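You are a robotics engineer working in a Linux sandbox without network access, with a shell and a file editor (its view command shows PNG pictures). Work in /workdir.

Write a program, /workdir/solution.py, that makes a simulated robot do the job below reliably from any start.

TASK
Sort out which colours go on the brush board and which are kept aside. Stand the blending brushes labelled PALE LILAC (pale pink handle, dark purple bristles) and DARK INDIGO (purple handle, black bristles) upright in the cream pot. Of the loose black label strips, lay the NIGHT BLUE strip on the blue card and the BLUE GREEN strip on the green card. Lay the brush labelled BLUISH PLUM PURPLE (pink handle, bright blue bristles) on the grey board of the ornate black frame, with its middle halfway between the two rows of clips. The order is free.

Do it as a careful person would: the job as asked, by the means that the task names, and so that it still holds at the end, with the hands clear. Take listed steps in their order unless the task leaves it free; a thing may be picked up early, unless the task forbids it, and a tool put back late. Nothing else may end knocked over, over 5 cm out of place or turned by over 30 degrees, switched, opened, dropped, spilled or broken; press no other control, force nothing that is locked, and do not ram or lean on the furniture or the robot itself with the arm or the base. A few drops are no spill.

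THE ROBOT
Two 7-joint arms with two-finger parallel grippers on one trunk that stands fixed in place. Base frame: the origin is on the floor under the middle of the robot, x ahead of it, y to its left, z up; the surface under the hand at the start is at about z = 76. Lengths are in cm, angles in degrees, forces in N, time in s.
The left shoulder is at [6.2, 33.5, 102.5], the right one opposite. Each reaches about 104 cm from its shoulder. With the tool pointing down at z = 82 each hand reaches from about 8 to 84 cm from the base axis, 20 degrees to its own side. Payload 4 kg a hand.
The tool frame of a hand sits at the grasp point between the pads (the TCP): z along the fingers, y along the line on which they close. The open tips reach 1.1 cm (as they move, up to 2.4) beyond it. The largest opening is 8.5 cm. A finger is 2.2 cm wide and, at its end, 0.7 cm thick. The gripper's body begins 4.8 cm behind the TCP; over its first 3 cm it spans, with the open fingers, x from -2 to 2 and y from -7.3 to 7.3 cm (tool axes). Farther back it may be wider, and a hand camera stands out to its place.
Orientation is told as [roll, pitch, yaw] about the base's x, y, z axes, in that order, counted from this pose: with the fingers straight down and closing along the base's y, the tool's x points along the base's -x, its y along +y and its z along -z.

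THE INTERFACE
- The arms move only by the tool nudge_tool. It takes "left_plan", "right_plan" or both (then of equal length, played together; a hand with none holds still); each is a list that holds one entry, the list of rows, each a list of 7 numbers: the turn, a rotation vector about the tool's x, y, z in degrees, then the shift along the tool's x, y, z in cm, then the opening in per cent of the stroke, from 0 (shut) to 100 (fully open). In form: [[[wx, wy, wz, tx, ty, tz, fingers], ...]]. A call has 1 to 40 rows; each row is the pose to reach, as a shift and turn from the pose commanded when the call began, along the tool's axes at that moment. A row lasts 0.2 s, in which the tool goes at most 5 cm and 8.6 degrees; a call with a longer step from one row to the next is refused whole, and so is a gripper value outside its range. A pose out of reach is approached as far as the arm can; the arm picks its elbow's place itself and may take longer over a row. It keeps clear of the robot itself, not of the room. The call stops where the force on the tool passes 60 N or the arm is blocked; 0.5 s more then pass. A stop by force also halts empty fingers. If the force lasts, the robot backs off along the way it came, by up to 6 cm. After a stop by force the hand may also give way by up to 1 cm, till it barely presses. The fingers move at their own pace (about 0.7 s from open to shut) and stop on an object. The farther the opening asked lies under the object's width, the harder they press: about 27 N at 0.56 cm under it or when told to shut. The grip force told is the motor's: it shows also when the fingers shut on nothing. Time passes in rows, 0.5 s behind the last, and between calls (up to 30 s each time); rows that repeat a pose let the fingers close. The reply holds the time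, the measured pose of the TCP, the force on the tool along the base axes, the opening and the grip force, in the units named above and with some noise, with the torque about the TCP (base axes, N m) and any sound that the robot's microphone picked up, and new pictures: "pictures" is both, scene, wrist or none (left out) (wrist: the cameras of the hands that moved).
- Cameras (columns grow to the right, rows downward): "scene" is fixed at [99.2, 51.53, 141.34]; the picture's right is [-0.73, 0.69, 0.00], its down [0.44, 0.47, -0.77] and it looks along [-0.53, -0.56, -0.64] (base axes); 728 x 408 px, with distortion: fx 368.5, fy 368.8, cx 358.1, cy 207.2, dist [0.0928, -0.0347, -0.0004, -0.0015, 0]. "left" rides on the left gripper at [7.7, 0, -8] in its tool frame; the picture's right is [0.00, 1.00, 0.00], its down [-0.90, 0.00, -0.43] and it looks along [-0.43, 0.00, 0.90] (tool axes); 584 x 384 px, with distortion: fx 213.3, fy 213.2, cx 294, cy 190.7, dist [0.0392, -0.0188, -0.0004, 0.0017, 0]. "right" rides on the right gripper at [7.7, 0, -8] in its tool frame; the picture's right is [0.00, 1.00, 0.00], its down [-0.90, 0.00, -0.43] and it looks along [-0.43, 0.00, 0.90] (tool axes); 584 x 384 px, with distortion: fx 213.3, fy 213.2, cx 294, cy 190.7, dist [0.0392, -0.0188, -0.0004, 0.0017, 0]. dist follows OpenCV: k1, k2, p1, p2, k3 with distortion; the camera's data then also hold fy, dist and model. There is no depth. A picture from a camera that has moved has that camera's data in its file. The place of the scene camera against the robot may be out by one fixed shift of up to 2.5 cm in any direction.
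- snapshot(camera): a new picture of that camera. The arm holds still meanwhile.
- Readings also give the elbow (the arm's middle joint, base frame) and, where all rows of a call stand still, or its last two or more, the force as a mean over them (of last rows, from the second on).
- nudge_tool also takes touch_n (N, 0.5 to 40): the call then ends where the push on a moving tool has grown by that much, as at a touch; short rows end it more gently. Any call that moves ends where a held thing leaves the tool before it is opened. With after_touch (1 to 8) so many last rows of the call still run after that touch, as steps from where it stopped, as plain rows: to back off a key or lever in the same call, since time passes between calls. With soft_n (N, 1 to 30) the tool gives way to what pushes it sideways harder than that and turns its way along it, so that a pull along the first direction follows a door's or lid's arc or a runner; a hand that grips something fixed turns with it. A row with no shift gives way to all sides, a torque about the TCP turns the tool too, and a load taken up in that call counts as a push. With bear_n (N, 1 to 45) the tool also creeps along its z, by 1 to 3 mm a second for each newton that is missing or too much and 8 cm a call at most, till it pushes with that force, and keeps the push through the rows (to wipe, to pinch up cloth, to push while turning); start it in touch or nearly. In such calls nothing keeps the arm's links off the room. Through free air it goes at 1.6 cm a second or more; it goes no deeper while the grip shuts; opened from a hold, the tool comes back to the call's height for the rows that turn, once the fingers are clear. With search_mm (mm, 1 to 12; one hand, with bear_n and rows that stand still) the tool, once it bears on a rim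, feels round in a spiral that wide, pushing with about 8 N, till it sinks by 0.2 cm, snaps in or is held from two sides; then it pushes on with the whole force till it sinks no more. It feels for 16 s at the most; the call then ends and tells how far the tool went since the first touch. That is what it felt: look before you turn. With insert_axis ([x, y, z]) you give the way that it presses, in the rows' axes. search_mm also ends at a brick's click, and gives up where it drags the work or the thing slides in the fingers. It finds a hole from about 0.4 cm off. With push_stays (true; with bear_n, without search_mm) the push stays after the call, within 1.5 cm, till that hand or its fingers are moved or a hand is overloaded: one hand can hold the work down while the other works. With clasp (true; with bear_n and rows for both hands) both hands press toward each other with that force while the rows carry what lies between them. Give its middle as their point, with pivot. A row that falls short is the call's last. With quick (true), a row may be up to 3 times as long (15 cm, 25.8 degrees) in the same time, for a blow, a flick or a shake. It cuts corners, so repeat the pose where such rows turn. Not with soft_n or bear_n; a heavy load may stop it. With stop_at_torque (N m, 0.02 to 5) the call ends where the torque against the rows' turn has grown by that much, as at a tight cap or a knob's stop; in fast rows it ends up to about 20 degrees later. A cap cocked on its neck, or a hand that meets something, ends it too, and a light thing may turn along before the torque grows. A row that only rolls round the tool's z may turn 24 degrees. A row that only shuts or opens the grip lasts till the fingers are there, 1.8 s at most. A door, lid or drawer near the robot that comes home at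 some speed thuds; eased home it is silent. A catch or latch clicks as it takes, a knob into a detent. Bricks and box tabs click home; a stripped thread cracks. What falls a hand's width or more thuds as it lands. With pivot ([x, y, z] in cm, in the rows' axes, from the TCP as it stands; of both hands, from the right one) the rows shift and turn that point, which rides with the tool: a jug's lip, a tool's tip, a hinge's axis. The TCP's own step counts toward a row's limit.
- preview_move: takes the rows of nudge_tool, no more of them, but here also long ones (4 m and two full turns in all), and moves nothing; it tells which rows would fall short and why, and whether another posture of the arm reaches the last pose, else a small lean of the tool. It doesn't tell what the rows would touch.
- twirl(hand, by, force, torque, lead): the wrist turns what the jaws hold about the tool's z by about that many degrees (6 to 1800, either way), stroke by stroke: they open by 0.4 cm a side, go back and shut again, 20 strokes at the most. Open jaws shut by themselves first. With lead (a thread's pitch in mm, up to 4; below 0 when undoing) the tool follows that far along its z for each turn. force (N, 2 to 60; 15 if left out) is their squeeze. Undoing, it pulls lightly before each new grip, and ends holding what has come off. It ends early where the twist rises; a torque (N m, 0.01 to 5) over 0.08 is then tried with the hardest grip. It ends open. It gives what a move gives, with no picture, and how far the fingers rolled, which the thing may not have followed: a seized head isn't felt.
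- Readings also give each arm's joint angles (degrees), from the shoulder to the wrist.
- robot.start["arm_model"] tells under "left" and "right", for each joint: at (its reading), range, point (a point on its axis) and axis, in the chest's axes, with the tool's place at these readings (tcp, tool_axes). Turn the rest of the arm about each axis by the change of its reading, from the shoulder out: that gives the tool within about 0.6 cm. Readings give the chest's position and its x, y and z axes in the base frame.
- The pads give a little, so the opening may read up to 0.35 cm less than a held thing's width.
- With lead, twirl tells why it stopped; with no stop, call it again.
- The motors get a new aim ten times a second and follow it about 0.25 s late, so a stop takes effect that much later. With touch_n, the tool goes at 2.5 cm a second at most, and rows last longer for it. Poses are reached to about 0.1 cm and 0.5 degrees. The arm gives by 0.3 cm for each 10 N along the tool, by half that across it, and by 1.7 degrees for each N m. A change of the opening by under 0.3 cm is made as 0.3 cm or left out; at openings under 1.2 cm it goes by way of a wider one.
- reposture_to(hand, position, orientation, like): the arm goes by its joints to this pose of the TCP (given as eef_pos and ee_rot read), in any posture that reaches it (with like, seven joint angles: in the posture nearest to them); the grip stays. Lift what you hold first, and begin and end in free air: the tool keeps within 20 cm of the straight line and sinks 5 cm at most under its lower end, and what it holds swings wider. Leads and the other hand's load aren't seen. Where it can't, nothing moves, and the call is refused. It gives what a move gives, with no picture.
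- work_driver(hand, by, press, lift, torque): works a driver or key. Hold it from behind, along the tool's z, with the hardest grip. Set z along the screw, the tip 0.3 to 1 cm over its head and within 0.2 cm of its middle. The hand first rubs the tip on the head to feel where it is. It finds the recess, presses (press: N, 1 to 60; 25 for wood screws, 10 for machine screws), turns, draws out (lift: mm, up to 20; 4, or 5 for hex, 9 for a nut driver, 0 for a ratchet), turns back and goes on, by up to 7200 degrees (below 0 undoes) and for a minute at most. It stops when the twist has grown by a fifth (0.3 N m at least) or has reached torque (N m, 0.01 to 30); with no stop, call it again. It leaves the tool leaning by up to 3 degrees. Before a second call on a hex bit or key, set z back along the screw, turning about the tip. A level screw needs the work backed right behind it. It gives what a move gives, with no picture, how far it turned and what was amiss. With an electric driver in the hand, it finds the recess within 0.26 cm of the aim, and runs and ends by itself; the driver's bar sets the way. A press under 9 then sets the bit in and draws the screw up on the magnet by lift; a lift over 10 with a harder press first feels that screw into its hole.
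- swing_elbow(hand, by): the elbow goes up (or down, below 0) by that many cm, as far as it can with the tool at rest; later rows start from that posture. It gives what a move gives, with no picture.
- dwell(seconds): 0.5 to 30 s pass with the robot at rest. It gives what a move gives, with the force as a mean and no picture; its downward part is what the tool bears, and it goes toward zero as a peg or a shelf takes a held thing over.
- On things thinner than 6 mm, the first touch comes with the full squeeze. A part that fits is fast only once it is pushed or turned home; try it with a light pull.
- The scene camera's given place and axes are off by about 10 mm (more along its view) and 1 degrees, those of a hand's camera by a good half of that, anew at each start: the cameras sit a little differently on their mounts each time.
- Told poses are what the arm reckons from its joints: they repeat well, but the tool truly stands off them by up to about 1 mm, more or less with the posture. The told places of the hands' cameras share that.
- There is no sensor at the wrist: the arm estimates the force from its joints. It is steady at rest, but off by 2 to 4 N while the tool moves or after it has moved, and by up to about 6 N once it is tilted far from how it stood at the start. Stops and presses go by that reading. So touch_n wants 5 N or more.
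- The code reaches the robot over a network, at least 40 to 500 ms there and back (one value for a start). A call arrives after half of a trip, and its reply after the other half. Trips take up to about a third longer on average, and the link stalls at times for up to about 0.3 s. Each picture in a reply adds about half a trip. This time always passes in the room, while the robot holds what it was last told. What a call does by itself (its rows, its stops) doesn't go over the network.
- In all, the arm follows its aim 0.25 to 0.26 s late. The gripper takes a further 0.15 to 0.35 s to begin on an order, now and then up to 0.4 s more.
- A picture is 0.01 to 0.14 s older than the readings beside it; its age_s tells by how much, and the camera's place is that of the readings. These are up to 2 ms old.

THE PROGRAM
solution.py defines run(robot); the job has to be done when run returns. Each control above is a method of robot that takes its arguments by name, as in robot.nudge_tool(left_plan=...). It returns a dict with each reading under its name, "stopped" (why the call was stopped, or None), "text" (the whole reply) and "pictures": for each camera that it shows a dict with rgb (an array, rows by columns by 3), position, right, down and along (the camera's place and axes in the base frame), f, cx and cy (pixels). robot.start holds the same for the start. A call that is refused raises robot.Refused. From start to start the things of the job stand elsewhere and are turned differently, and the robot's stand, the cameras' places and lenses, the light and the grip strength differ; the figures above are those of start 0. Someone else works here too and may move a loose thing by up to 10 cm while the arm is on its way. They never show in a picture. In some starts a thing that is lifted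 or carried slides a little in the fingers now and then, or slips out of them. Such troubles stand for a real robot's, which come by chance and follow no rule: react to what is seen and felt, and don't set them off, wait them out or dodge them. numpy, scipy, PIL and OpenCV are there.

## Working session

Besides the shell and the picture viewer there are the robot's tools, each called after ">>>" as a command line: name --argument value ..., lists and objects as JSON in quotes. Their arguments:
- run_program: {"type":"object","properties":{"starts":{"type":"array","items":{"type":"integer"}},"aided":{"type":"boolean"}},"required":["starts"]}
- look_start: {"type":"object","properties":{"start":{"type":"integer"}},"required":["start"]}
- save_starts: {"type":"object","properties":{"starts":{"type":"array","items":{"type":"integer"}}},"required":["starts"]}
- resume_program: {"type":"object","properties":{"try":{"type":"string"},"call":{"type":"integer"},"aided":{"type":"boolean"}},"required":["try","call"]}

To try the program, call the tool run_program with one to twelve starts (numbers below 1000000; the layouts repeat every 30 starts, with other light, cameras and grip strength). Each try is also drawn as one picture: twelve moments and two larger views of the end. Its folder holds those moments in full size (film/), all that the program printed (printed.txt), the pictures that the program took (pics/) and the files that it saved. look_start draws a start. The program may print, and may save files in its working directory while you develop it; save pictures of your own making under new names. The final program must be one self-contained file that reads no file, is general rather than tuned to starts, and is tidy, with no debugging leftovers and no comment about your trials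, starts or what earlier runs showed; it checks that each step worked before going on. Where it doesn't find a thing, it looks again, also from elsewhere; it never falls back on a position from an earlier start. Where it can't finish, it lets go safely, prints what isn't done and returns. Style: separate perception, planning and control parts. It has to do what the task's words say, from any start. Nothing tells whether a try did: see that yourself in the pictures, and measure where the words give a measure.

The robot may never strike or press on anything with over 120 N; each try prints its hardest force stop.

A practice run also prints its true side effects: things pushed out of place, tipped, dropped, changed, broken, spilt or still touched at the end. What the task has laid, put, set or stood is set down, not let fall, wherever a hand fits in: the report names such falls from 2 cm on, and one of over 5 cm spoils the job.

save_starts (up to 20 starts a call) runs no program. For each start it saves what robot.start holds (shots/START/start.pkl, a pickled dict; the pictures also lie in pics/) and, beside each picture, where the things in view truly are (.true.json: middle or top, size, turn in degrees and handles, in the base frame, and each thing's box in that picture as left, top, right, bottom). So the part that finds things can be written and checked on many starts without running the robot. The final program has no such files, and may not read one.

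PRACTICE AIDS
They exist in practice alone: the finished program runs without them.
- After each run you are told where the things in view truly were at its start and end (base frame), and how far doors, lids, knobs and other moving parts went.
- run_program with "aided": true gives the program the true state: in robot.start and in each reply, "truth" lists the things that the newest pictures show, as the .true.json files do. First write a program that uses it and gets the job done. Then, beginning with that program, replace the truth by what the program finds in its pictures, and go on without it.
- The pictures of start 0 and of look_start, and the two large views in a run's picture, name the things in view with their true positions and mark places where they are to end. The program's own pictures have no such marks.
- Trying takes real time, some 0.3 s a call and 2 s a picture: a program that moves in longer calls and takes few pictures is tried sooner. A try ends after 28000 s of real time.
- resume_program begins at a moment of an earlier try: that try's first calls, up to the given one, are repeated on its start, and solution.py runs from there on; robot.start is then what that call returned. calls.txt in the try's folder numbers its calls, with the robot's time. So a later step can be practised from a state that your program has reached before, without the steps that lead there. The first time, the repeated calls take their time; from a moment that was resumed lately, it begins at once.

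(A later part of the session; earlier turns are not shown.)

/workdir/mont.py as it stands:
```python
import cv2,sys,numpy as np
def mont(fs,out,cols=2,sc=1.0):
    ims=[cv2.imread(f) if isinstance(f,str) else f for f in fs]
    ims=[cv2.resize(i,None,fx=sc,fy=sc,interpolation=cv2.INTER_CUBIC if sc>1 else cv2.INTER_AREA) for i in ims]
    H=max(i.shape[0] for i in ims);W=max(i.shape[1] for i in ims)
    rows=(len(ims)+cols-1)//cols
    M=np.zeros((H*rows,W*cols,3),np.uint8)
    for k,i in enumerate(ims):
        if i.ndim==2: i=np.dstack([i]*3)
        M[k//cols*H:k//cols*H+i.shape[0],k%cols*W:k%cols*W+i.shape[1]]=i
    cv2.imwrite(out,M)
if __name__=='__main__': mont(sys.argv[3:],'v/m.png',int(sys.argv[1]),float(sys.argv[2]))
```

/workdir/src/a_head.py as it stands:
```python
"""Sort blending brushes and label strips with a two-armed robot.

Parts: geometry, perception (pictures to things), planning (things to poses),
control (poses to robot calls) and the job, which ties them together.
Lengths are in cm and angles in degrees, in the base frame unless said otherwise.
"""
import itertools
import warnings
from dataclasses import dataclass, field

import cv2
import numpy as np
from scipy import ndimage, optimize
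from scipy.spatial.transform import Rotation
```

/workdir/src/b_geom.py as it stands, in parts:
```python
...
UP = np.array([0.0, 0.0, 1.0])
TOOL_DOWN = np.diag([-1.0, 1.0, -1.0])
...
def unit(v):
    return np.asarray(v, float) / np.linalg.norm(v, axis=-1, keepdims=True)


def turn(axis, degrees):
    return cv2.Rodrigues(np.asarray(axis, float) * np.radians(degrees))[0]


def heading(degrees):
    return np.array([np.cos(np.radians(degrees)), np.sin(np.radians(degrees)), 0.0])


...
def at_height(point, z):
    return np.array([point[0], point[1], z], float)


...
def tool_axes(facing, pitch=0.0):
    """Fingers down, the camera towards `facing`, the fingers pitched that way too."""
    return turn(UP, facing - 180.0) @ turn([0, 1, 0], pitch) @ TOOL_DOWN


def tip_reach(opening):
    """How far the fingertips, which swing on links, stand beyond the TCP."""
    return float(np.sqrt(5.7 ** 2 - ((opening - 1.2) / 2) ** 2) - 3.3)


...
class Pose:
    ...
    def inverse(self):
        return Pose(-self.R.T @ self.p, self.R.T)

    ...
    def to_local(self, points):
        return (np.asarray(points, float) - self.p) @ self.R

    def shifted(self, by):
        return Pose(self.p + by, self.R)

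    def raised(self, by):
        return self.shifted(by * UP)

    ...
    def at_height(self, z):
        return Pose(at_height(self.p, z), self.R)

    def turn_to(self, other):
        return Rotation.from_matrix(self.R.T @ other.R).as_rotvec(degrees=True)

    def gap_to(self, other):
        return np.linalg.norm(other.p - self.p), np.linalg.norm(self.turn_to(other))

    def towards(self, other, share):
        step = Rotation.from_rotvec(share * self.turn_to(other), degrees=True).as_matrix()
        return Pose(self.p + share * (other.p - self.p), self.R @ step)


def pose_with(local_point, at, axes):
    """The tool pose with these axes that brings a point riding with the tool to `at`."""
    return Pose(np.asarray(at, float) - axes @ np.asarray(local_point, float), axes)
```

```bash
cd /workdir; cat > src/g_kin.py <<'E'
# ======================================================================
# Planning
# ======================================================================


@dataclass
class Posture:
    joints: np.ndarray
    ease: float


class ArmModel:
    """Closed-form postures of a shoulder-elbow-wrist arm, with the elbow up."""

    SWIVELS = np.radians(np.arange(-30.0, 66.0, 5.0))
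    STRETCH_RESERVE = 0.5
    TRUNK_CLEARANCE = 14.0

    def __init__(self, start, side):
        model = start["arm_model"][side]
        points = np.array(list(model["point"]) + [model["tcp"]], float)
        axes, tool = unit(model["axis"]), np.array(model["tool_axes"], float).T
        for j, reading in enumerate(model["at"]):
            undo = turn(axes[j], -reading)
            points[j + 1:] = (points[j + 1:] - points[j]) @ undo.T + points[j]
            axes[j + 1:] = axes[j + 1:] @ undo.T
            tool = undo @ tool
        self.shoulder = at_height(points[0], points[1, 2]) + start["chest position"]
        self.upper, self.fore, self.hand = np.diff(points[[1, 3, 5, 7], 2])
        self.signs = np.sign(axes[:, 1] + axes[:, 2])
        self.tool_at_zero = tool
        self.limits = np.array(model["range"], float)
        self.outward = np.sign(self.shoulder[1])

    def posture(self, pose):
        """The posture farthest from the joints' ends, or None if out of reach."""
        span = pose.p - self.hand * pose.R[:, 2] - self.shoulder
        length = np.linalg.norm(span)
        if not self.upper - self.fore < length < self.upper + self.fore - self.STRETCH_RESERVE:
            return None
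        if np.hypot(*(self.shoulder + span)[:2]) < self.TRUNK_CLEARANCE:
            return None
        along = span / length
        above = unit(UP - along * along[2])
        aside = self.outward * np.cross(above, along)
        foot = (self.upper ** 2 + length ** 2 - self.fore ** 2) / (2 * length)
        ring = np.outer(np.cos(self.SWIVELS), above) + np.outer(np.sin(self.SWIVELS), aside)
        elbows = foot * along + np.sqrt(self.upper ** 2 - foot ** 2) * ring
        frames, joints = Rotation.identity(len(elbows)), []
        for link in (unit(elbows), unit(span - elbows), pose.R[:, 2].copy()):
            v = frames.apply(link, inverse=True)
            pair = np.c_[np.arctan2(v[:, 1], v[:, 0]), np.arccos(np.clip(v[:, 2], -1, 1))]
            frames = frames * Rotation.from_euler("ZY", pair)
            joints.append(pair)
        v = frames.apply(pose.R @ self.tool_at_zero[0], inverse=True)
        joints = np.degrees(np.c_[np.hstack(joints), np.arctan2(v[:, 1], v[:, 0])]) * self.signs
        room = np.minimum(joints - self.limits[:, 0], self.limits[:, 1] - joints).min(axis=1)
        ease = np.minimum(room, 25.0) - 0.15 * np.abs(np.degrees(self.SWIVELS) - 15.0)
        ease[(room < 3.0) | (elbows[:, 2] < 0.0)] = -np.inf
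        best = np.argmax(ease)
        return Posture(joints[best], ease[best]) if np.isfinite(ease[best]) else None

    def ease(self, *poses):
        """The least ease of these poses; minus infinity if one is out of reach."""
        least = np.inf
        for pose in poses:
            posture = self.posture(pose)
            if posture is None:
                return -np.inf
            least = min(least, posture.ease)
        return least


E
cat > dev/e4.py <<'E'
import pickle,time
def look_pose(point,height,facing,pitch):
    R=tool_axes(facing,pitch)
    return pose_with([7.7,0,-8],at_height(point,76+height),R)
def run(robot):
    shots=[robot.start]
    arms={s:ArmModel(robot.start,s) for s in('left','right')}
    def rep(s,pose):
        q=arms[s].posture(pose)
        if q is None: print('none',pose.p); return
        o=Rotation.from_matrix(pose.R@TOOL_DOWN).as_euler('xyz',degrees=True)
        t=time.time()
        try: L=robot.reposture_to(hand=s,position=pose.p.tolist(),orientation=o.tolist(),like=q.joints.tolist())
        except robot.Refused as e: print('refused',e); return
        print(s,pose.p.round(1),o.round(),q.joints.round(),'->',L[s+'_eef_pos'],L[s+'_ee_rot'],L[s+'_joint angles'],L['time'],L['stopped'],round(time.time()-t,1),[k for k in L if not k.startswith(('left_','right_','chest'))][3:])
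        return True
    for s,sg in(('left',1),('right',-1)):
        rep(s,Pose(np.array([28,sg*60,110.]),tool_axes(-sg*90)))
    for s,sg in(('left',1),('right',-1)):
        for pt,hgt,f,pitch in [((48,sg*22),40,180+sg*5,15),((58,sg*12),28,-sg*90,5),((58,sg*16),38,0,20),((54,sg*10),26,0,12),((54,sg*12),28,sg*80,20)]:
            if rep(s,look_pose(pt,hgt,f,pitch)):
                shots.append(robot.snapshot(camera=s))
        rep(s,Pose(np.array([28,sg*60,110.]),tool_axes(-sg*90)))
    print(shots[-1]['text'],list(shots[-1]))
    pickle.dump(shots,open('shots.pkl','wb'))
E
cat src/a_head.py src/b_geom.py src/g_kin.py dev/e4.py > solution.py
```

```text
(no output)
```

>>> run_program --starts '[2]'

```text
start 2: the program ran to its end; ended at 92 s after 24 calls; force stops 0; side effects: none; picture: runs/009_start2/film.png
truly, at the start (base frame, cm): blending brush middle [62.5, 2.1, 77.2], turned 9.0 degrees; brush pot middle [30.5, 11.9, 81.0], turned -119.0 degrees; blending brush middle [62.2, -12.9, 77.2], turned 4.0 degrees; label strip middle [65.8, -28.6, 76.1], its own corners [[66.3, -25.3, 76.3], [64.5, -31.6, 76.3], [65.3, -31.9, 76.3], [67.1, -25.6, 76.3]], 100% lying open; blank card middle [34.5, -10.5, 76.0], turned -49.0 degrees; label strip middle [61.2, -25.6, 76.1], its own corners [[59.1, -22.5, 76.1], [62.5, -29.2, 76.1], [63.3, -28.7, 76.1], [59.9, -22.1, 76.1]], 100% lying open; blank card middle [34.1, -41.7, 76.0], turned -67.0 degrees; blending brush middle [62.6, -7.3, 77.2], turned 1.0 degrees; board middle top [79.5, 24.0, 76.9], turned -90.0 degrees; label strip middle [49.2, -23.7, 76.0], its own corners [[49.5, -20.0, 76.1], [48.0, -27.2, 76.1], [48.9, -27.4, 76.1], [50.4, -20.2, 76.1]], 100% lying open;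 label strip middle [52.4, -25.2, 76.1], its own corners [[51.5, -21.8, 76.2], [52.4, -28.7, 76.2], [53.3, -28.6, 76.2], [52.4, -21.7, 76.2]], 100% lying open; label strip middle [55.2, -24.1, 76.1], its own corners [[55.3, -20.6, 76.2], [54.2, -27.5, 76.3], [55.1, -27.6, 76.3], [56.2, -20.7, 76.2]], 100% lying open; loose clip tongue middle [53.0, -39.8, 77.1], turned to -0.0 degrees (shut 0.0, open 28.0); loose clip tongue middle [55.7, -36.7, 77.1], turned to -0.0 degrees (shut 0.0, open 28.0); adhesive clip middle [53.1, -39.8, 76.5], turned -10.0 degrees; adhesive clip middle [55.7, -36.8, 76.5], turned -78.0 degrees
truly, at the end (base frame, cm): blending brush middle [62.5, 2.1, 77.2], turned 9.0 degrees; brush pot middle [30.5, 11.9, 81.0], turned -119.0 degrees; blending brush middle [62.2, -12.9, 77.2], turned 4.0 degrees; label strip middle [65.8, -28.6, 76.1], its own corners [[66.3, -25.3, 76.3], [64.5, -31.6, 76.3], [65.3, -31.9, 76.3], [67.1, -25.6, 76.3]], 100% lying open; blank card middle [34.5, -10.5, 76.0], turned -49.0 degrees; label strip middle [61.2, -25.6, 76.1], its own corners [[59.1, -22.5, 76.1], [62.5, -29.2, 76.1], [63.3, -28.7, 76.1], [59.9, -22.1, 76.1]], 100% lying open; blank card middle [34.1, -41.7, 76.0], turned -67.0 degrees; blending brush middle [62.6, -7.3, 77.2], turned 1.0 degrees; board middle top [79.5, 24.0, 76.9], turned -90.0 degrees
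truly, parts that move: loose clip tongue turns from 0 (shut) to 28 (open) degrees: -0 at the start, -0 to -0 on the way, -0 at the end; loose clip tongue turns from 0 (shut) to 28 (open) degrees: -0 at the start, -0 to -0 on the way, -0 at the end; fourth lower clip tongue turns from 0 (shut) to 28 (open) degrees: -0 at the start, -0 to -0 on the way, -0 at the end; third lower clip tongue turns from 0 (shut) to 28 (open) degrees: -0 at the start, -0 to -0 on the way, -0 at the end; fifth lower clip tongue turns from 0 (shut) to 28 (open) degrees: -0 at the start, -0 to -0 on the way, -0 at the end; second lower clip tongue turns from 0 (shut) to 28 (open) degrees: -0 at the start, -0 to -0 on the way, -0 at the end; sixth lower clip tongue turns from 0 (shut) to 28 (open) degrees: -0 at the start, -0 to -0 on the way, -0 at the end; loose clip tongue turns from 0 (shut) to 28 (open) degrees: -0 at the start, -0 to -0 on the way, -0 at the end
.1, -90.1] [-103.3, 12.3, -64.3, 90.0, 11.3, 84.8, 128.3] 17.5 None 7.5 ['pictures']
left [ 53.3  22.5 106.3] [-0. 15.  5.] [  0.  37. -22.  55.   7. 104. 156.] -> [53.35, 22.46, 106.27] [0.2, 15.0, 5.0] [0.1, 37.9, -22.8, 53.9, 7.9, 104.1, 155.9] 22.9 None 3.8 ['pictures']
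left [58.  19.  95.4] [ 0.  5. 90.] [ -1.  36. -24.  76.  10.  69.  68.] -> [57.96, 18.99, 95.36] [-0.1, 5.1, 90.0] [-0.4, 36.3, -22.2, 75.8, 8.8, 68.5, 69.2] 28.2 None 3.2 ['pictures']
left [ 53.5  16.  103.8] [   0.   20. -180.] [ -6.  18. -41.  94.  27.  57. -44.] -> [53.47, 16.01, 103.84] [-0.2, 20.1, 179.9] [-4.7, 19.4, -40.1, 93.0, 27.7, 57.1, -44.1] 34.7 None 4.0 ['pictures']
left [48.1 10.  92.6] [   0.   12. -180.] [ 10.  26. -32. 102.  28.  49. -56.] -> [48.1, 9.99, 92.54] [-0.2, 12.0, -179.9] [10.4, 27.4, -32.0, 100.9, 29.1, 49.5, -56.5] 36.4 None 1.2 ['pictures']
left [53.2  7.6 93.8] [   0.   20. -100.] [  28.   43.  -21.   68.   31.   84. -132.] -> [53.23, 7.54, 93.84] [-0.2, 19.8, -100.3] [27.9, 44.2, -20.8, 67.0, 30.6, 84.3, -131.2] 41.1 None 2.9 ['pictures']
left [ 28.  60. 110.] [ 0.  0. 90.] [-108.   11.  -69.   91.   10.   85.  129.] -> [28.01, 60.05, 109.97] [-0.3, 0.1, 90.2] [-105.3, 13.0, -66.7, 90.0, 11.7, 84.7, 127.8] 55.0 None 8.7 ['pictures']
right [ 53.3 -22.5 106.3] [ 0. 15. -5.] [  0.  37. -22.  55.   7. 104. 156.] -> [53.38, -22.41, 106.24] [0.1, 15.0, -4.9] [-0.7, 38.1, -24.3, 54.0, 8.4, 104.1, 155.5] 60.4 None 3.6 ['pictures']
right [ 58.  -19.   95.4] [  0.   5. -90.] [ -1.  36. -24.  76.  10.  69.  68.] -> [57.99, -19.03, 95.42] [0.2, 5.1, -89.9] [-0.9, 36.5, -23.3, 75.7, 9.4, 68.6, 68.9] 65.7 None 3.2 ['pictures']
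right [ 53.5 -16.  103.8] [   0.   20. -180.] [ -6.  18. -41.  94.  27.  57. -44.] -> [53.47, -15.96, 103.87] [0.3, 20.1, -179.7] [-3.5, 19.1, -38.4, 92.9, 26.8, 57.0, -43.2] 72.2 None 3.9 ['pictures']
right [ 48.1 -10.   92.6] [   0.   12. -180.] [ 10.  26. -32. 102.  28.  49. -56.] -> [48.09, -9.97, 92.56] [0.2, 12.1, -179.9] [10.4, 27.4, -32.1, 100.9, 29.2, 49.4, -56.4] 73.7 None 1.0 ['pictures']
right [53.2 -7.6 93.8] [  0.  20. 100.] [  28.   43.  -21.   68.   31.   84. -132.] -> [53.24, -7.61, 93.87] [0.0, 20.1, 100.1] [28.3, 44.1, -20.3, 67.1, 30.6, 84.2, -131.4] 78.4 None 3.1 ['pictures']
right [ 28. -60. 110.] [  0.   0. -90.] [-108.   11.  -69.   91.   10.   85.  129.] -> [28.03, -60.01, 110.0] [0.2, 0.1, -90.3] [-104.6, 12.6, -65.7, 90.1, 11.4, 84.6, 128.1] 92.3 None 9.1 ['pictures']
taken ['stopped', 'text', 'taken', 'pictures']
```

```bash
cd /workdir; d=$(ls -d runs/* | tail -1); python3 mont.py 4 0.75 $(ls $d/pics/*t.png | tail -n +3)
```

```text
(no output)
```

View /workdir/v/m.png

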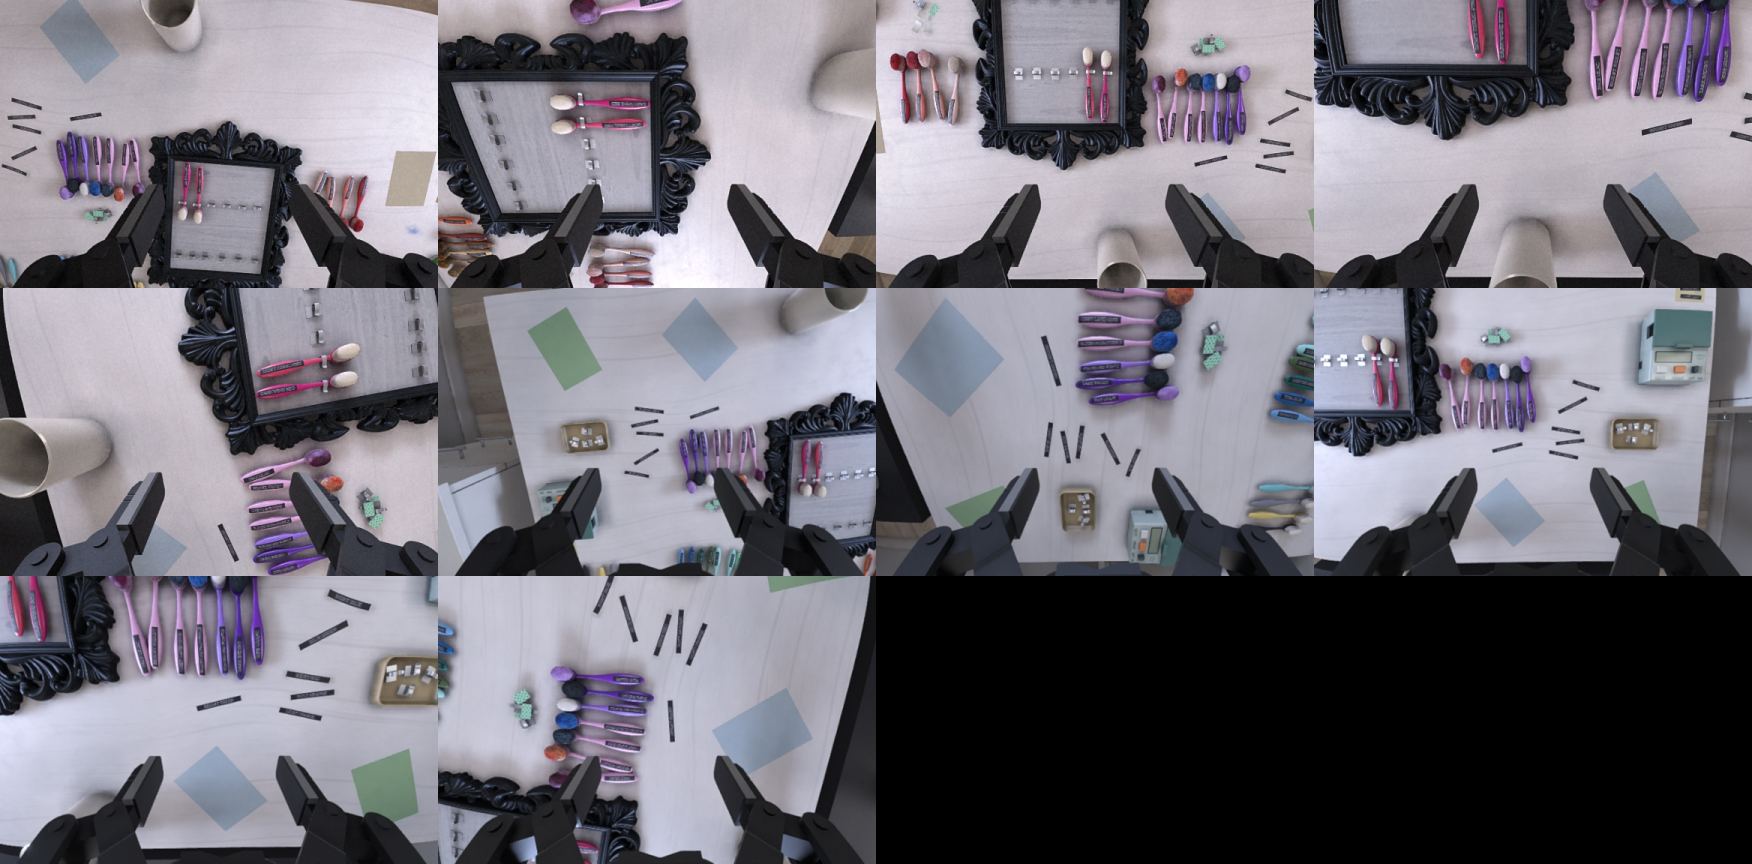

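```bash
cd /workdir; cat > src/c_view.py <<'E'
# ======================================================================
# Perception: cameras
# ======================================================================

CAMERA_ON_TOOL = np.array([7.7, 0.0, -8.0])


def disc(radius):
    size = 2 * int(round(radius)) + 1
    return cv2.getStructuringElement(cv2.MORPH_ELLIPSE, (size, size))


def ramp(values, zero, one):
    return np.clip((values - zero) / (one - zero), 0.0, 1.0)


class View:
    """One picture of a hand camera; its colours are scaled so that the table is white."""

    def __init__(self, picture, tool, opening, mount):
        axes = np.column_stack([picture["right"], picture["down"], picture["along"]])
        self.told = Pose(np.array(picture["position"], float), Rotation.from_matrix(axes).as_matrix())
        self.camera = self.told @ mount
        self.tool, self.opening = tool, opening
        self.focal = np.array([picture["f"], picture.get("fy", picture["f"])])
        self.middle = np.array([picture["cx"], picture["cy"]])
        self.dist = np.array(picture.get("dist", np.zeros(5)), float)
        rgb = np.asarray(picture["rgb"], np.float32)
        self.clear = self._clear_of_gripper(rgb.shape[:2])
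        pixels = rgb[self.clear > 0]
        pale = pixels[np.ptp(pixels, axis=1) <= 0.25 * pixels.max(axis=1)]
        pale = pale if len(pale) else pixels
        bright = pale[pale[:, 0] >= np.percentile(pale[:, 0], 50)]
        unclipped = bright[bright.max(axis=1) <= max(250, np.percentile(bright.max(axis=1), 20))]
        self.rgb = rgb / np.maximum(np.median(unclipped, axis=0), 1.0)

    def _clear_of_gripper(self, shape):
        inner, tip = self.opening / 2, tip_reach(self.opening)
        parts = [[(-1.6, 1.6), (inner - 0.6, inner + 1.5), (tip - 4.5, tip + 0.5)],
                 [(-1.8, 1.8), (inner - 0.6, inner + 2.2), (tip - 5.5, tip - 1.5)],
                 [(-2.4, 2.4), (inner - 1.8, 8.0), (-7.0, tip - 4.0)]]
        clear = np.ones(shape, np.float32)
        for part, side in itertools.product(parts, (1, -1)):
            corners = np.array(list(itertools.product(*part))) * [1, side, 1]
            outline = self.project(self.tool.to_base(corners), clip=False)
            cv2.fillConvexPoly(clear, cv2.convexHull(outline.astype(np.int32)), 0.0)
        clear[int(0.85 * shape[0]):] = 0.0
        return clear

    def project(self, points, clip=True):
        local = self.camera.to_local(points)
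        depth = np.maximum(local[..., 2], 1e-3)
        x, y = local[..., 0] / depth, local[..., 1] / depth
        k1, k2, p1, p2, k3 = self.dist
        beyond = x * x + y * y > 2.9
        r2 = np.minimum(x * x + y * y, 2.9)
        radial = 1 + r2 * (k1 + r2 * (k2 + r2 * k3))
        bent = np.stack([x * radial + 2 * p1 * x * y + p2 * (r2 + 2 * x * x),
                         y * radial + p1 * (r2 + 2 * y * y) + 2 * p2 * x * y], axis=-1)
        pixels = bent * self.focal + self.middle
        return np.where(beyond[..., None] & clip, -100.0, pixels)

    def rays(self, pixels):
        bent = (np.reshape(pixels, (-1, 1, 2)) - self.middle) / self.focal
        until = (cv2.TERM_CRITERIA_COUNT, 30, 0)
        flat = cv2.undistortPointsIter(bent, np.eye(3), self.dist, None, None, until)[:, 0]
        return unit(np.c_[flat, np.ones(len(flat))] @ self.camera.R.T)

    def sample(self, points):
        """Colours at an array of points (two leading axes), and which of them are seen."""
        pixels = self.project(points).astype(np.float32)
        colours = cv2.remap(self.rgb, pixels, None, cv2.INTER_LINEAR, borderMode=cv2.BORDER_REPLICATE)
        return colours, cv2.remap(self.clear, pixels, None, cv2.INTER_LINEAR) > 0.99

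    def sees(self, points):
        return bool(self.sample(np.reshape(points, (1, -1, 3)))[1].all())


class TopView:
    """A view redrawn on a level plane: columns run along x, rows along y."""

    def __init__(self, view, z, step, area=WORK_AREA):
        self.origin, self.z, self.step = np.array(area[0], float), z, step
        x, y = np.meshgrid(*(np.arange(low, high, step) for low, high in zip(*area)))
        self.points = np.stack([x, y, np.full_like(x, z)], axis=-1)
        self.rgb, self.seen = view.sample(self.points)
        self.grey = self.rgb.mean(axis=2)

    def to_base(self, cells):
        flat = self.origin + np.asarray(cells, float) * self.step
        return np.concatenate([flat, np.full(flat.shape[:-1] + (1,), self.z)], axis=-1)

    def blobs(self, mask, least_area):
        """The cells (column, row) of each patch of the mask that is seen all round."""
        labels, _ = ndimage.label(mask & self.seen)
        edge = ndimage.binary_dilation(~self.seen, iterations=2, border_value=1)
        cut = set(np.unique(labels[edge]))
        for label, box in enumerate(ndimage.find_objects(labels), 1):
            rows, columns = np.nonzero(labels[box] == label)
            if label not in cut and len(rows) * self.step ** 2 >= least_area:
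                yield np.c_[columns + box[1].start, rows + box[0].start]


def area_round(point, radius):
    return np.asarray(point[:2]) - radius, np.asarray(point[:2]) + radius


def matched_pixels(first, second, step=0.12, patch=10, search=22):
    """Pixels of the same corners in two views."""
    tops = [TopView(view, TABLE_Z + 0.5, step) for view in (first, second)]
    greys = [cv2.GaussianBlur(top.grey, (0, 0), 0.8) for top in tops]
    usable = ndimage.minimum_filter(tops[0].seen & tops[1].seen, 2 * patch + 9)
    wide = patch + search
    usable &= np.pad(np.ones(np.array(usable.shape) - 2 * wide, bool), wide)
    corners = cv2.goodFeaturesToTrack(greys[0], 150, 0.03, 8, mask=usable.astype(np.uint8), blockSize=7)
    pairs = []
    for x, y in ([] if corners is None else corners[:, 0].astype(int)):
        likeness = cv2.matchTemplate(greys[1][y - wide:y + wide + 1, x - wide:x + wide + 1],
                                     greys[0][y - patch:y + patch + 1, x - patch:x + patch + 1],
                                     cv2.TM_CCOEFF_NORMED)
        _, peak, _, (u, v) = cv2.minMaxLoc(likeness)
        if peak > 0.88 and 0 < u < 2 * search and 0 < v < 2 * search:
            fine = [(c - a) / (2 * max(2 * b - a - c, 1e-6))
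                    for a, b, c in (likeness[v, u - 1:u + 2], likeness[v - 1:v + 2, u])]
            there = np.array([x + u - search, y + v - search]) + fine
            pairs.append([first.project(tops[0].to_base((x, y))), second.project(tops[1].to_base(there))])
    return np.reshape(pairs, (-1, 2, 2))


def fit_mount(views):
    """The camera's true pose against its told one: rays to one corner have to meet."""
    bundles = []
    for first, second in itertools.combinations(views, 2):
        if np.linalg.norm(first.told.p - second.told.p) > 4.0:
            pairs = matched_pixels(first, second)
            if len(pairs):
                bundles.append([(view.told, view.rays(pairs[:, k]) @ view.camera.R)
                                for k, view in enumerate((first, second))])

    def mount_of(x):
        return Pose(x[:3], Rotation.from_rotvec(x[3:], degrees=True).as_matrix())

    def misses(x):
        mount, found = mount_of(x), [0.02 * x]
        for (told_a, rays_a), (told_b, rays_b) in bundles:
            a, b = told_a @ mount, told_b @ mount
            found.append(unit(np.cross(rays_a @ a.R.T, rays_b @ b.R.T)) @ (a.p - b.p))
        return np.concatenate(found)

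    x = np.zeros(6)
    for scale in (0.3, 0.04):
        x = optimize.least_squares(misses, x, loss="cauchy", f_scale=scale).x
    return mount_of(x), int(np.sum(np.abs(misses(x)[6:]) < 0.06))


E
cat > dev/util.py <<'E'
import glob,pickle,time,sys
sys.path.insert(0,'/workdir')
from mont import mont
for _f in sorted(glob.glob('/workdir/src/*.py')): exec(compile(open(_f).read(),_f,'exec'))
I=Pose(np.zeros(3),np.eye(3))
CAM=Pose(CAMERA_ON_TOOL,Rotation.from_matrix(np.column_stack([[0,1,0],[-.9026,0,-.4305],[-.4305,0,.9026]])).as_matrix())
def mkview(pic,w=8.5,mount=I):
    c=Pose(np.array(pic['position']),Rotation.from_matrix(np.column_stack([pic['right'],pic['down'],pic['along']])).as_matrix())
    return View(pic,c@CAM.inverse(),w,mount)
def bgr(rgb,k=210): return np.ascontiguousarray(np.clip(rgb[...,::-1]*k,0,255).astype(np.uint8))
E
cat > dev/t1.py <<'E'
exec(open('/workdir/dev/util.py').read())
S=pickle.load(open(sys.argv[1]+'/shots.pkl','rb'))
out=[]
for side in ['left','right']:
    vs=[mkview(s['pictures'][side]) for s in S if side in s['pictures']]
    t=time.time(); m,n=fit_mount(vs); print(side,m.p.round(2),I.turn_to(m).round(2),n,time.time()-t)
    for k in range(len(vs)):
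        m2,n=fit_mount(vs[:k]+vs[k+1:]); print('   w/o',k,m2.p.round(2),I.turn_to(m2).round(2),n)
    vs=[mkview(s['pictures'][side],8.5,m) for s in S if side in s['pictures']]
    T=[TopView(v,76.1,0.1,((20,-50),(90,20))) for v in vs]
    out.append(bgr(sum(t.rgb*t.seen[...,None] for t in T)/np.maximum(1,sum(t.seen*1 for t in T))[...,None]))
    v=vs[2]
out.append(bgr(v.rgb*0.8+(1-v.clear[...,None])*[0.3,0,0]))
mont(out,'v/m.png',3,0.8)
E
python3 dev/t1.py runs/009_start2
```

```text
left [-0.43 -0.25  0.63] [0.71 0.24 0.19] 690 1.8614404201507568
   w/o 0 [-0.43 -0.25  0.66] [0.71 0.24 0.21] 524
   w/o 1 [-0.4  -0.25  0.61] [0.66 0.24 0.03] 439
   w/o 2 [-0.41 -0.27  0.62] [0.68 0.22 0.18] 447
   w/o 3 [-0.44 -0.28  0.77] [0.72 0.27 0.14] 341
   w/o 4 [-0.43 -0.23  0.71] [0.75 0.25 0.13] 467
   w/o 5 [-0.43 -0.23  0.61] [0.73 0.24 0.21] 560
right [-0.1  -0.17 -0.71] [ 0.65  0.98 -0.17] 620 1.8089702129364014
   w/o 0 [-0.1  -0.1  -0.83] [ 0.73  0.99 -0.22] 465
   w/o 1 [-0.14 -0.15 -0.79] [ 0.65  1.03 -0.08] 344
   w/o 2 [-0.1  -0.21 -0.48] [ 0.63  1.   -0.35] 473
   w/o 3 [-0.09 -0.2  -0.57] [ 0.68  0.94 -0.04] 311
   w/o 4 [-0.09 -0.23 -0.75] [ 0.55  0.97 -0.21] 419
   w/o 5 [-0.1  -0.18 -0.7 ] [ 0.64  0.97 -0.15] 509
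```

View /workdir/v/m.png

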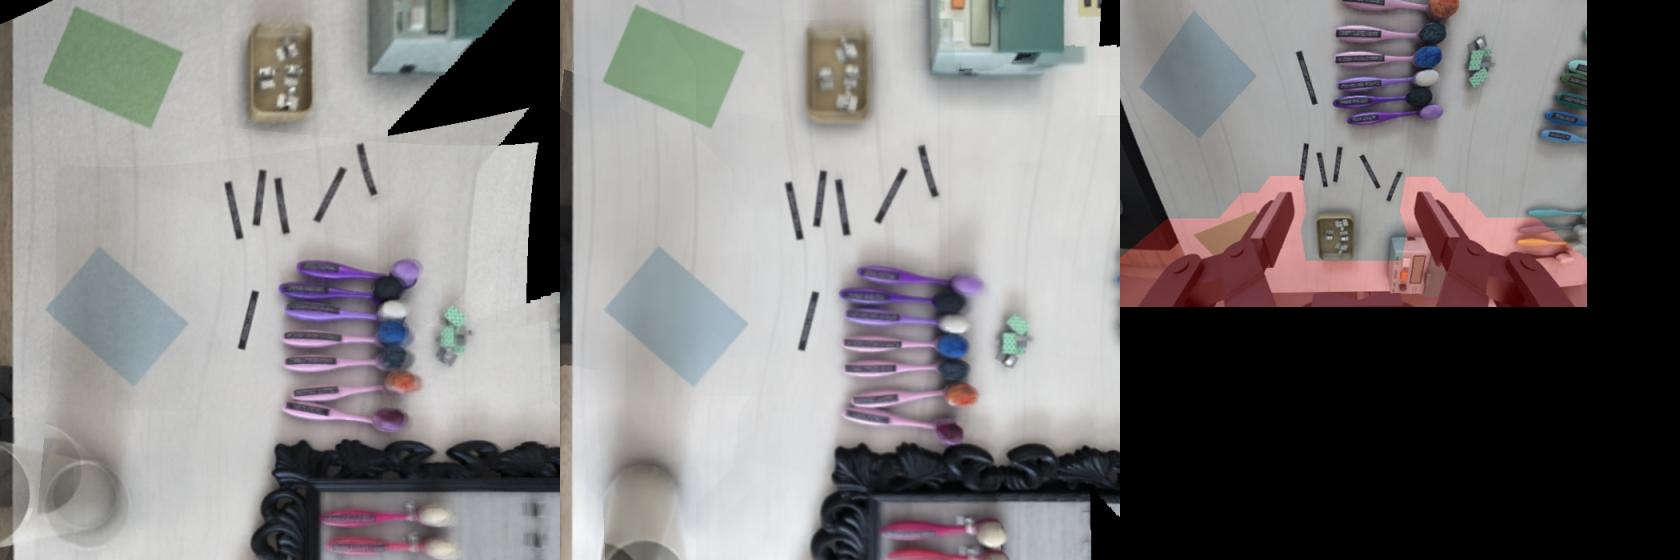

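```bash
cd /workdir; cat > dev/t2.py <<'E'
exec(open('/workdir/dev/util.py').read())
S=pickle.load(open('runs/003_start0/shots.pkl','rb'))[:7]+pickle.load(open('runs/007_start0/shots.pkl','rb'))
ps=[s['pictures']['right'] for s in S[:9]]
m,n=fit_mount([mkview(p) for p in ps]); print(m.p,I.turn_to(m),n)
vs=[mkview(p,8.5,m) for p in ps]
out=[]
def patch(v,c,yaw,z,L,W,st):
    x,y=np.meshgrid(np.arange(-L,L,st),np.arange(W,-W,-st))
    return bgr(v.sample(Pose(at_height(c,z),turn(UP,yaw)).to_base(np.dstack([x,y,0*x])))[0])
for v,c,yaw,z in [(vs[7],(62.2,-17.9),4,76.6),(vs[8],(62.5,-2.9),9,76.6),(vs[7],(62.6,-12.3),1,76.6),(vs[7],(62.2,-17.9),4,78.1)]:
    im=patch(v,c,yaw,z,8.45,2,0.02)
    for k in range(17): cv2.line(im,(k*50,0),(k*50,12),(0,0,255)); cv2.putText(im,str(k-1),(k*50,25),0,0.4,(0,0,255))
    for k in (-1,0,1): im[100+50*k,::6]=(0,255,0)
    out.append(im)
for v,c,yaw in [(vs[2],(61.2,-30.6),-63),(vs[2],(65.8,-33.6),-106),(vs[1],(65.8,-33.6),-106),(vs[6],(51,-15),-76)]:
    out.append(patch(v,c,yaw,76.1,4.2,1,0.01))
mont(out,'v/m.png',2,1)
E
python3 dev/t2.py
```

```text
[ 0.51692685  0.38571129 -0.26731637] [ 0.02383831  0.05674066 -0.56877288] 413
```

View /workdir/v/m.png

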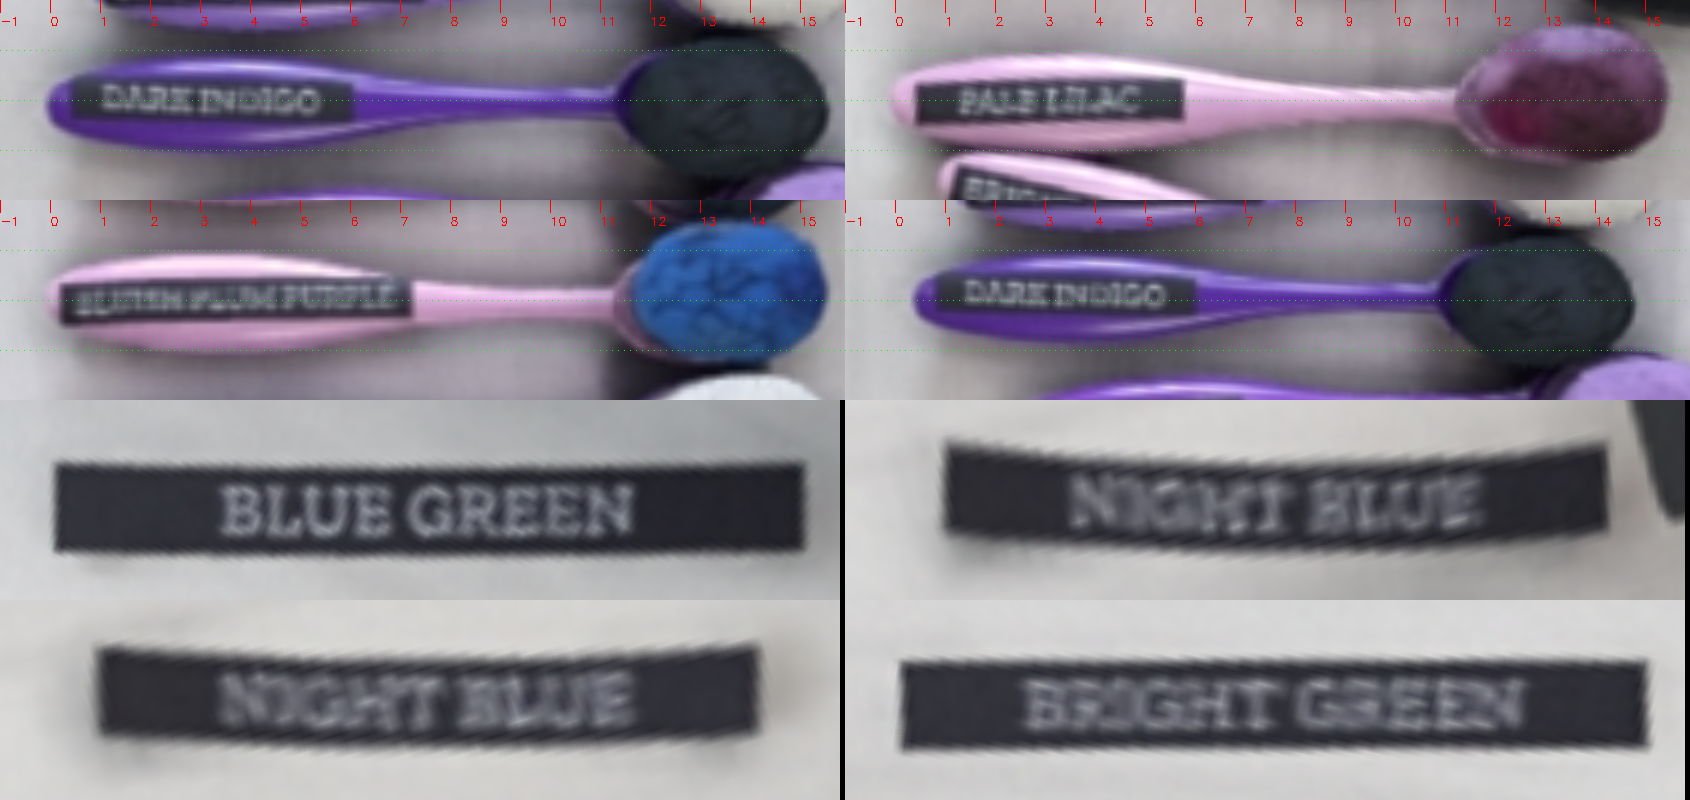

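```bash
cd /workdir; cat > src/m_control.py <<'E'
# ======================================================================
# Control
# ======================================================================

TRAVEL_Z = 100.0
TOUCH_N = 5.5


class Trouble(Exception):
    """A step did not go as planned."""


class Hand:
    """One arm with its gripper and camera. `aim` is the pose last commanded."""

    ROW_TURN = 8.0
    CALL_TURN = 160.0

    def __init__(self, robot, readings, side):
        self.robot, self.readings, self.side = robot, readings, side
        self.model = ArmModel(robot.start, side)
        self.mount = Pose(np.zeros(3), np.eye(3))
        self.aim, self.opening = self.pose, min(self.width, FULL_OPENING)
        self.rest = Pose(np.array([30.0, 66.0 * self.model.outward, 108.0]),
                         tool_axes(-60.0 * self.model.outward))

    @property
    def pose(self):
        rotation = Rotation.from_euler("xyz", self.readings[self.side + "_ee_rot"], degrees=True)
        return Pose(np.array(self.readings[self.side + "_eef_pos"], float), rotation.as_matrix() @ TOOL_DOWN)

    @property
    def width(self):
        return float(self.readings[self.side + "_gripper_width"])

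    @property
    def joints(self):
        return np.array(self.readings[self.side + "_joint angles"], float)

    def view_of(self, reply):
        return View(reply["pictures"][self.side], self.pose, self.width, self.mount)

    def look(self):
        return self.view_of(self.robot.snapshot(camera=self.side))

    def _call(self, control, **arguments):
        try:
            reply = control(**arguments)
        except self.robot.Refused as refusal:
            raise Trouble(f"the {self.side} arm refused a move: {refusal}") from refusal
        self.readings.update(reply)
        return reply

    def _plan(self, poses):
        stroke = float(np.clip(100.0 * self.opening / FULL_OPENING, 0.0, 100.0))
        rows = [[*self.aim.turn_to(pose).tolist(), *self.aim.to_local(pose.p).tolist(), stroke]
                for pose in poses]
        return {self.side + "_plan": [rows]}

    def can_follow(self, *waypoints):
        try:
            return "fall short" not in self.robot.preview_move(**self._plan(waypoints))["text"]
        except self.robot.Refused:
            return False

    def _follow(self, waypoints, pace, settle, **options):
        """Go through the waypoints at `pace` cm a row; returns why it stopped, or None."""
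        rows = []
        for first, last in zip([self.aim, *waypoints], waypoints):
            shift, angle = first.gap_to(last)
            count = int(np.ceil(max(shift / pace, angle / self.ROW_TURN, 1.0)))
            rows += [first.towards(last, k / count) for k in range(1, count + 1)]
        rows += rows[-1:] * settle
        while rows:
            batch = list(itertools.takewhile(lambda row: self.aim.gap_to(row)[1] < self.CALL_TURN, rows[:40]))
            rows = rows[len(batch):]
            reply = self._call(self.robot.nudge_tool, **self._plan(batch), **options)
            if reply["stopped"]:
                self.aim = self.pose
                return reply["stopped"]
            if "out of reach" in reply["text"]:
                self.aim = self.pose
                raise Trouble(f"the {self.side} arm fell short")
            self.aim = batch[-1]
        return None

    def move(self, *waypoints, pace=3.5, settle=0):
        stopped = self._follow(waypoints, pace, settle)
        if stopped:
            raise Trouble(stopped)

    def move_exactly(self, *waypoints, pace=3.5):
        """Move through free air, and make up for what the readings say is still missing."""
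        self.move(*waypoints, pace=pace, settle=1)
        for _ in range(2):
            shift, angle = self.pose.gap_to(waypoints[-1])
            if shift < 0.12 and angle < 0.7:
                return
            self.aim = self.pose
            self.move(waypoints[-1], pace=1.0, settle=1)
        if self.pose.gap_to(waypoints[-1])[0] > 0.4:
            raise Trouble(f"the {self.side} hand does not get to its place")

    def feel(self, goal, pace=0.15, force=TOUCH_N):
        """Creep towards the goal till the tool touches something; tells whether it did."""
        stopped = self._follow([goal], pace, 0, touch_n=force)
        if stopped and "as was asked" not in stopped:
            raise Trouble(stopped)
        return bool(stopped)

    def grip(self, opening, rise=0.0):
        rows = 3 + int(abs(opening - self.width) / 2.5)
        self.opening = opening
        self.move(self.aim.raised(rise), settle=rows)

    def reposture(self, pose):
        posture = self.model.posture(pose)
        if posture is None:
            raise Trouble(f"the {self.side} arm has no posture for a pose")
        with warnings.catch_warnings():
            warnings.simplefilter("ignore")
            angles = Rotation.from_matrix(pose.R @ TOOL_DOWN).as_euler("xyz", degrees=True)
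        reply = self._call(self.robot.reposture_to, hand=self.side, position=pose.p.tolist(),
                           orientation=angles.tolist(), like=posture.joints.tolist())
        self.aim = self.pose if reply["stopped"] else pose
        if reply["stopped"]:
            raise Trouble(reply["stopped"])

    def travel(self, goal):
        """Go to the goal over the top of everything on the table."""
        up, over = (self.model.overhead(pose, TRAVEL_Z) for pose in (self.aim, goal))
        posture = self.model.posture(over)
        alike = posture and np.all(np.abs(posture.joints - self.joints) < [70, 70, 70, 70, 70, 70, 150])
        if alike and self.can_follow(up, over, goal):
            self.move_exactly(up, over, goal)
            return
        if self.aim.p[2] < TRAVEL_Z:
            self.move(up)
        self.reposture(over)
        self.move_exactly(goal)


E
python3 - <<'E'
s=open('/workdir/src/g_kin.py').read()
s=s.rstrip('\n')+'''

    def overhead(self, pose, z):
        """The pose lifted to z at least, and drawn in as far as the reach up there wants."""
        lifted = pose.at_height(max(z, pose.p[2]))
        span = lifted.p - self.hand * lifted.R[:, 2] - self.shoulder
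        reach = np.sqrt((self.upper + self.fore - 1.5) ** 2 - span[2] ** 2)
        excess = max(np.hypot(*span[:2]) - reach, 0.0)
        return lifted.shifted(-excess * unit(at_height(span, 0.0)))


'''
open('/workdir/src/g_kin.py','w').write(s)
s=open('/workdir/src/c_view.py').read()
s=s.replace("""        parts = [[(-1.6, 1.6), (inner - 0.6, inner + 1.5), (tip - 4.5, tip + 0.5)],
                 [(-1.8, 1.8), (inner - 0.6, inner + 2.2), (tip - 5.5, tip - 1.5)],
                 [(-2.4, 2.4), (inner - 1.8, 8.0), (-7.0, tip - 4.0)]]""","""        parts = [[(-1.5, 1.5), (inner - 0.5, inner + 1.3), (tip - 4.5, tip + 0.4)],
                 [(-1.6, 1.6), (inner - 0.5, inner + 2.0), (tip - 5.5, tip - 1.8)],
                 [(-2.3, 2.1), (inner - 1.5, 8.0), (-7.0, tip - 4.7)]]""")
open('/workdir/src/c_view.py','w').write(s)
E
cat > dev/e5.py <<'E'
import pickle,time
def look_pose(point,height,facing,pitch):
    return pose_with([7.7,0,-8],at_height(point,76+height),tool_axes(facing,pitch))
def run(robot):
    shots=[robot.start]; rd=dict(robot.start)
    H={s:Hand(robot,rd,s) for s in('left','right')}
    rng=np.random.default_rng(int(rd['left_eef_pos'][0]*100))
    T=robot.start['truth']
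    def snap(s): shots.append(robot.snapshot(camera=s)); pickle.dump(shots,open('shots.pkl','wb'))
    print(robot.preview_move(left_plan=[[[0,0,0,1,0,0,100]]])['text'])
    H['right'].travel(H['right'].rest)
    for s,sg in(('left',1),('right',-1)):
        h=H[s]
        for pt,hgt,f,pitch in [((42,sg*22),40,180+sg*15,18),((56,sg*12),28,-sg*90,5),((62,sg*18),36,0,22),((54,sg*12),28,sg*70,20)]:
            h.travel(look_pose(pt,hgt,f,pitch)); snap(s)
        if s=='left':
            b=[t for t in T if t['name']=='board middle'][0]['top']
            h.travel(look_pose(np.array(b)-[5,0,0],27,0,25)); snap(s)
            h.travel(h.rest)
    B=[t for t in T if t['name']=='blending brush'][:3]
    St=[t for t in T if t['name']=='label strip']
    for t in St[:4]:
        h.travel(look_pose(np.array(t['centre'])+[2,0,0],15,170,10)); snap('right')
    for k,t in enumerate(B):
        ax=heading(t['yaw']); g=at_height(t['centre'],76.35)+1.9*ax
        h.travel(look_pose(g-2*ax,19,t['yaw'],20)); snap('right')
        G=pose_with([0,0,2.4],g,tool_axes(t['yaw'],12))
        h.opening=1.6; h.move_exactly(G.raised(4)); h.move(G,pace=1); h.grip(0); print(h.width)
        try:
            h.move(G.raised(6),pace=1)
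            P=Pose(np.array([45,-22+k*9,91.]),turn(heading(20),rng.uniform(-50,10))@tool_axes(rng.uniform(0,60),rng.uniform(0,50)))
            h.move(P,pace=2)
        except Trouble as e: print(e, rd['text'])
        h.grip(8.5)
    h.travel(look_pose((42,-12),30,0,20)); snap('right')
    B=[t for t in shots[-1]['truth'] if t['name']=='blending brush'][:3]
    for t in B:
        print(t)
        h.travel(look_pose(np.array(t['centre'])-[2,0,0],24,0,20)); snap('right')
E
cat src/*.py dev/e5.py > solution.py
```

```text
(no output)
```

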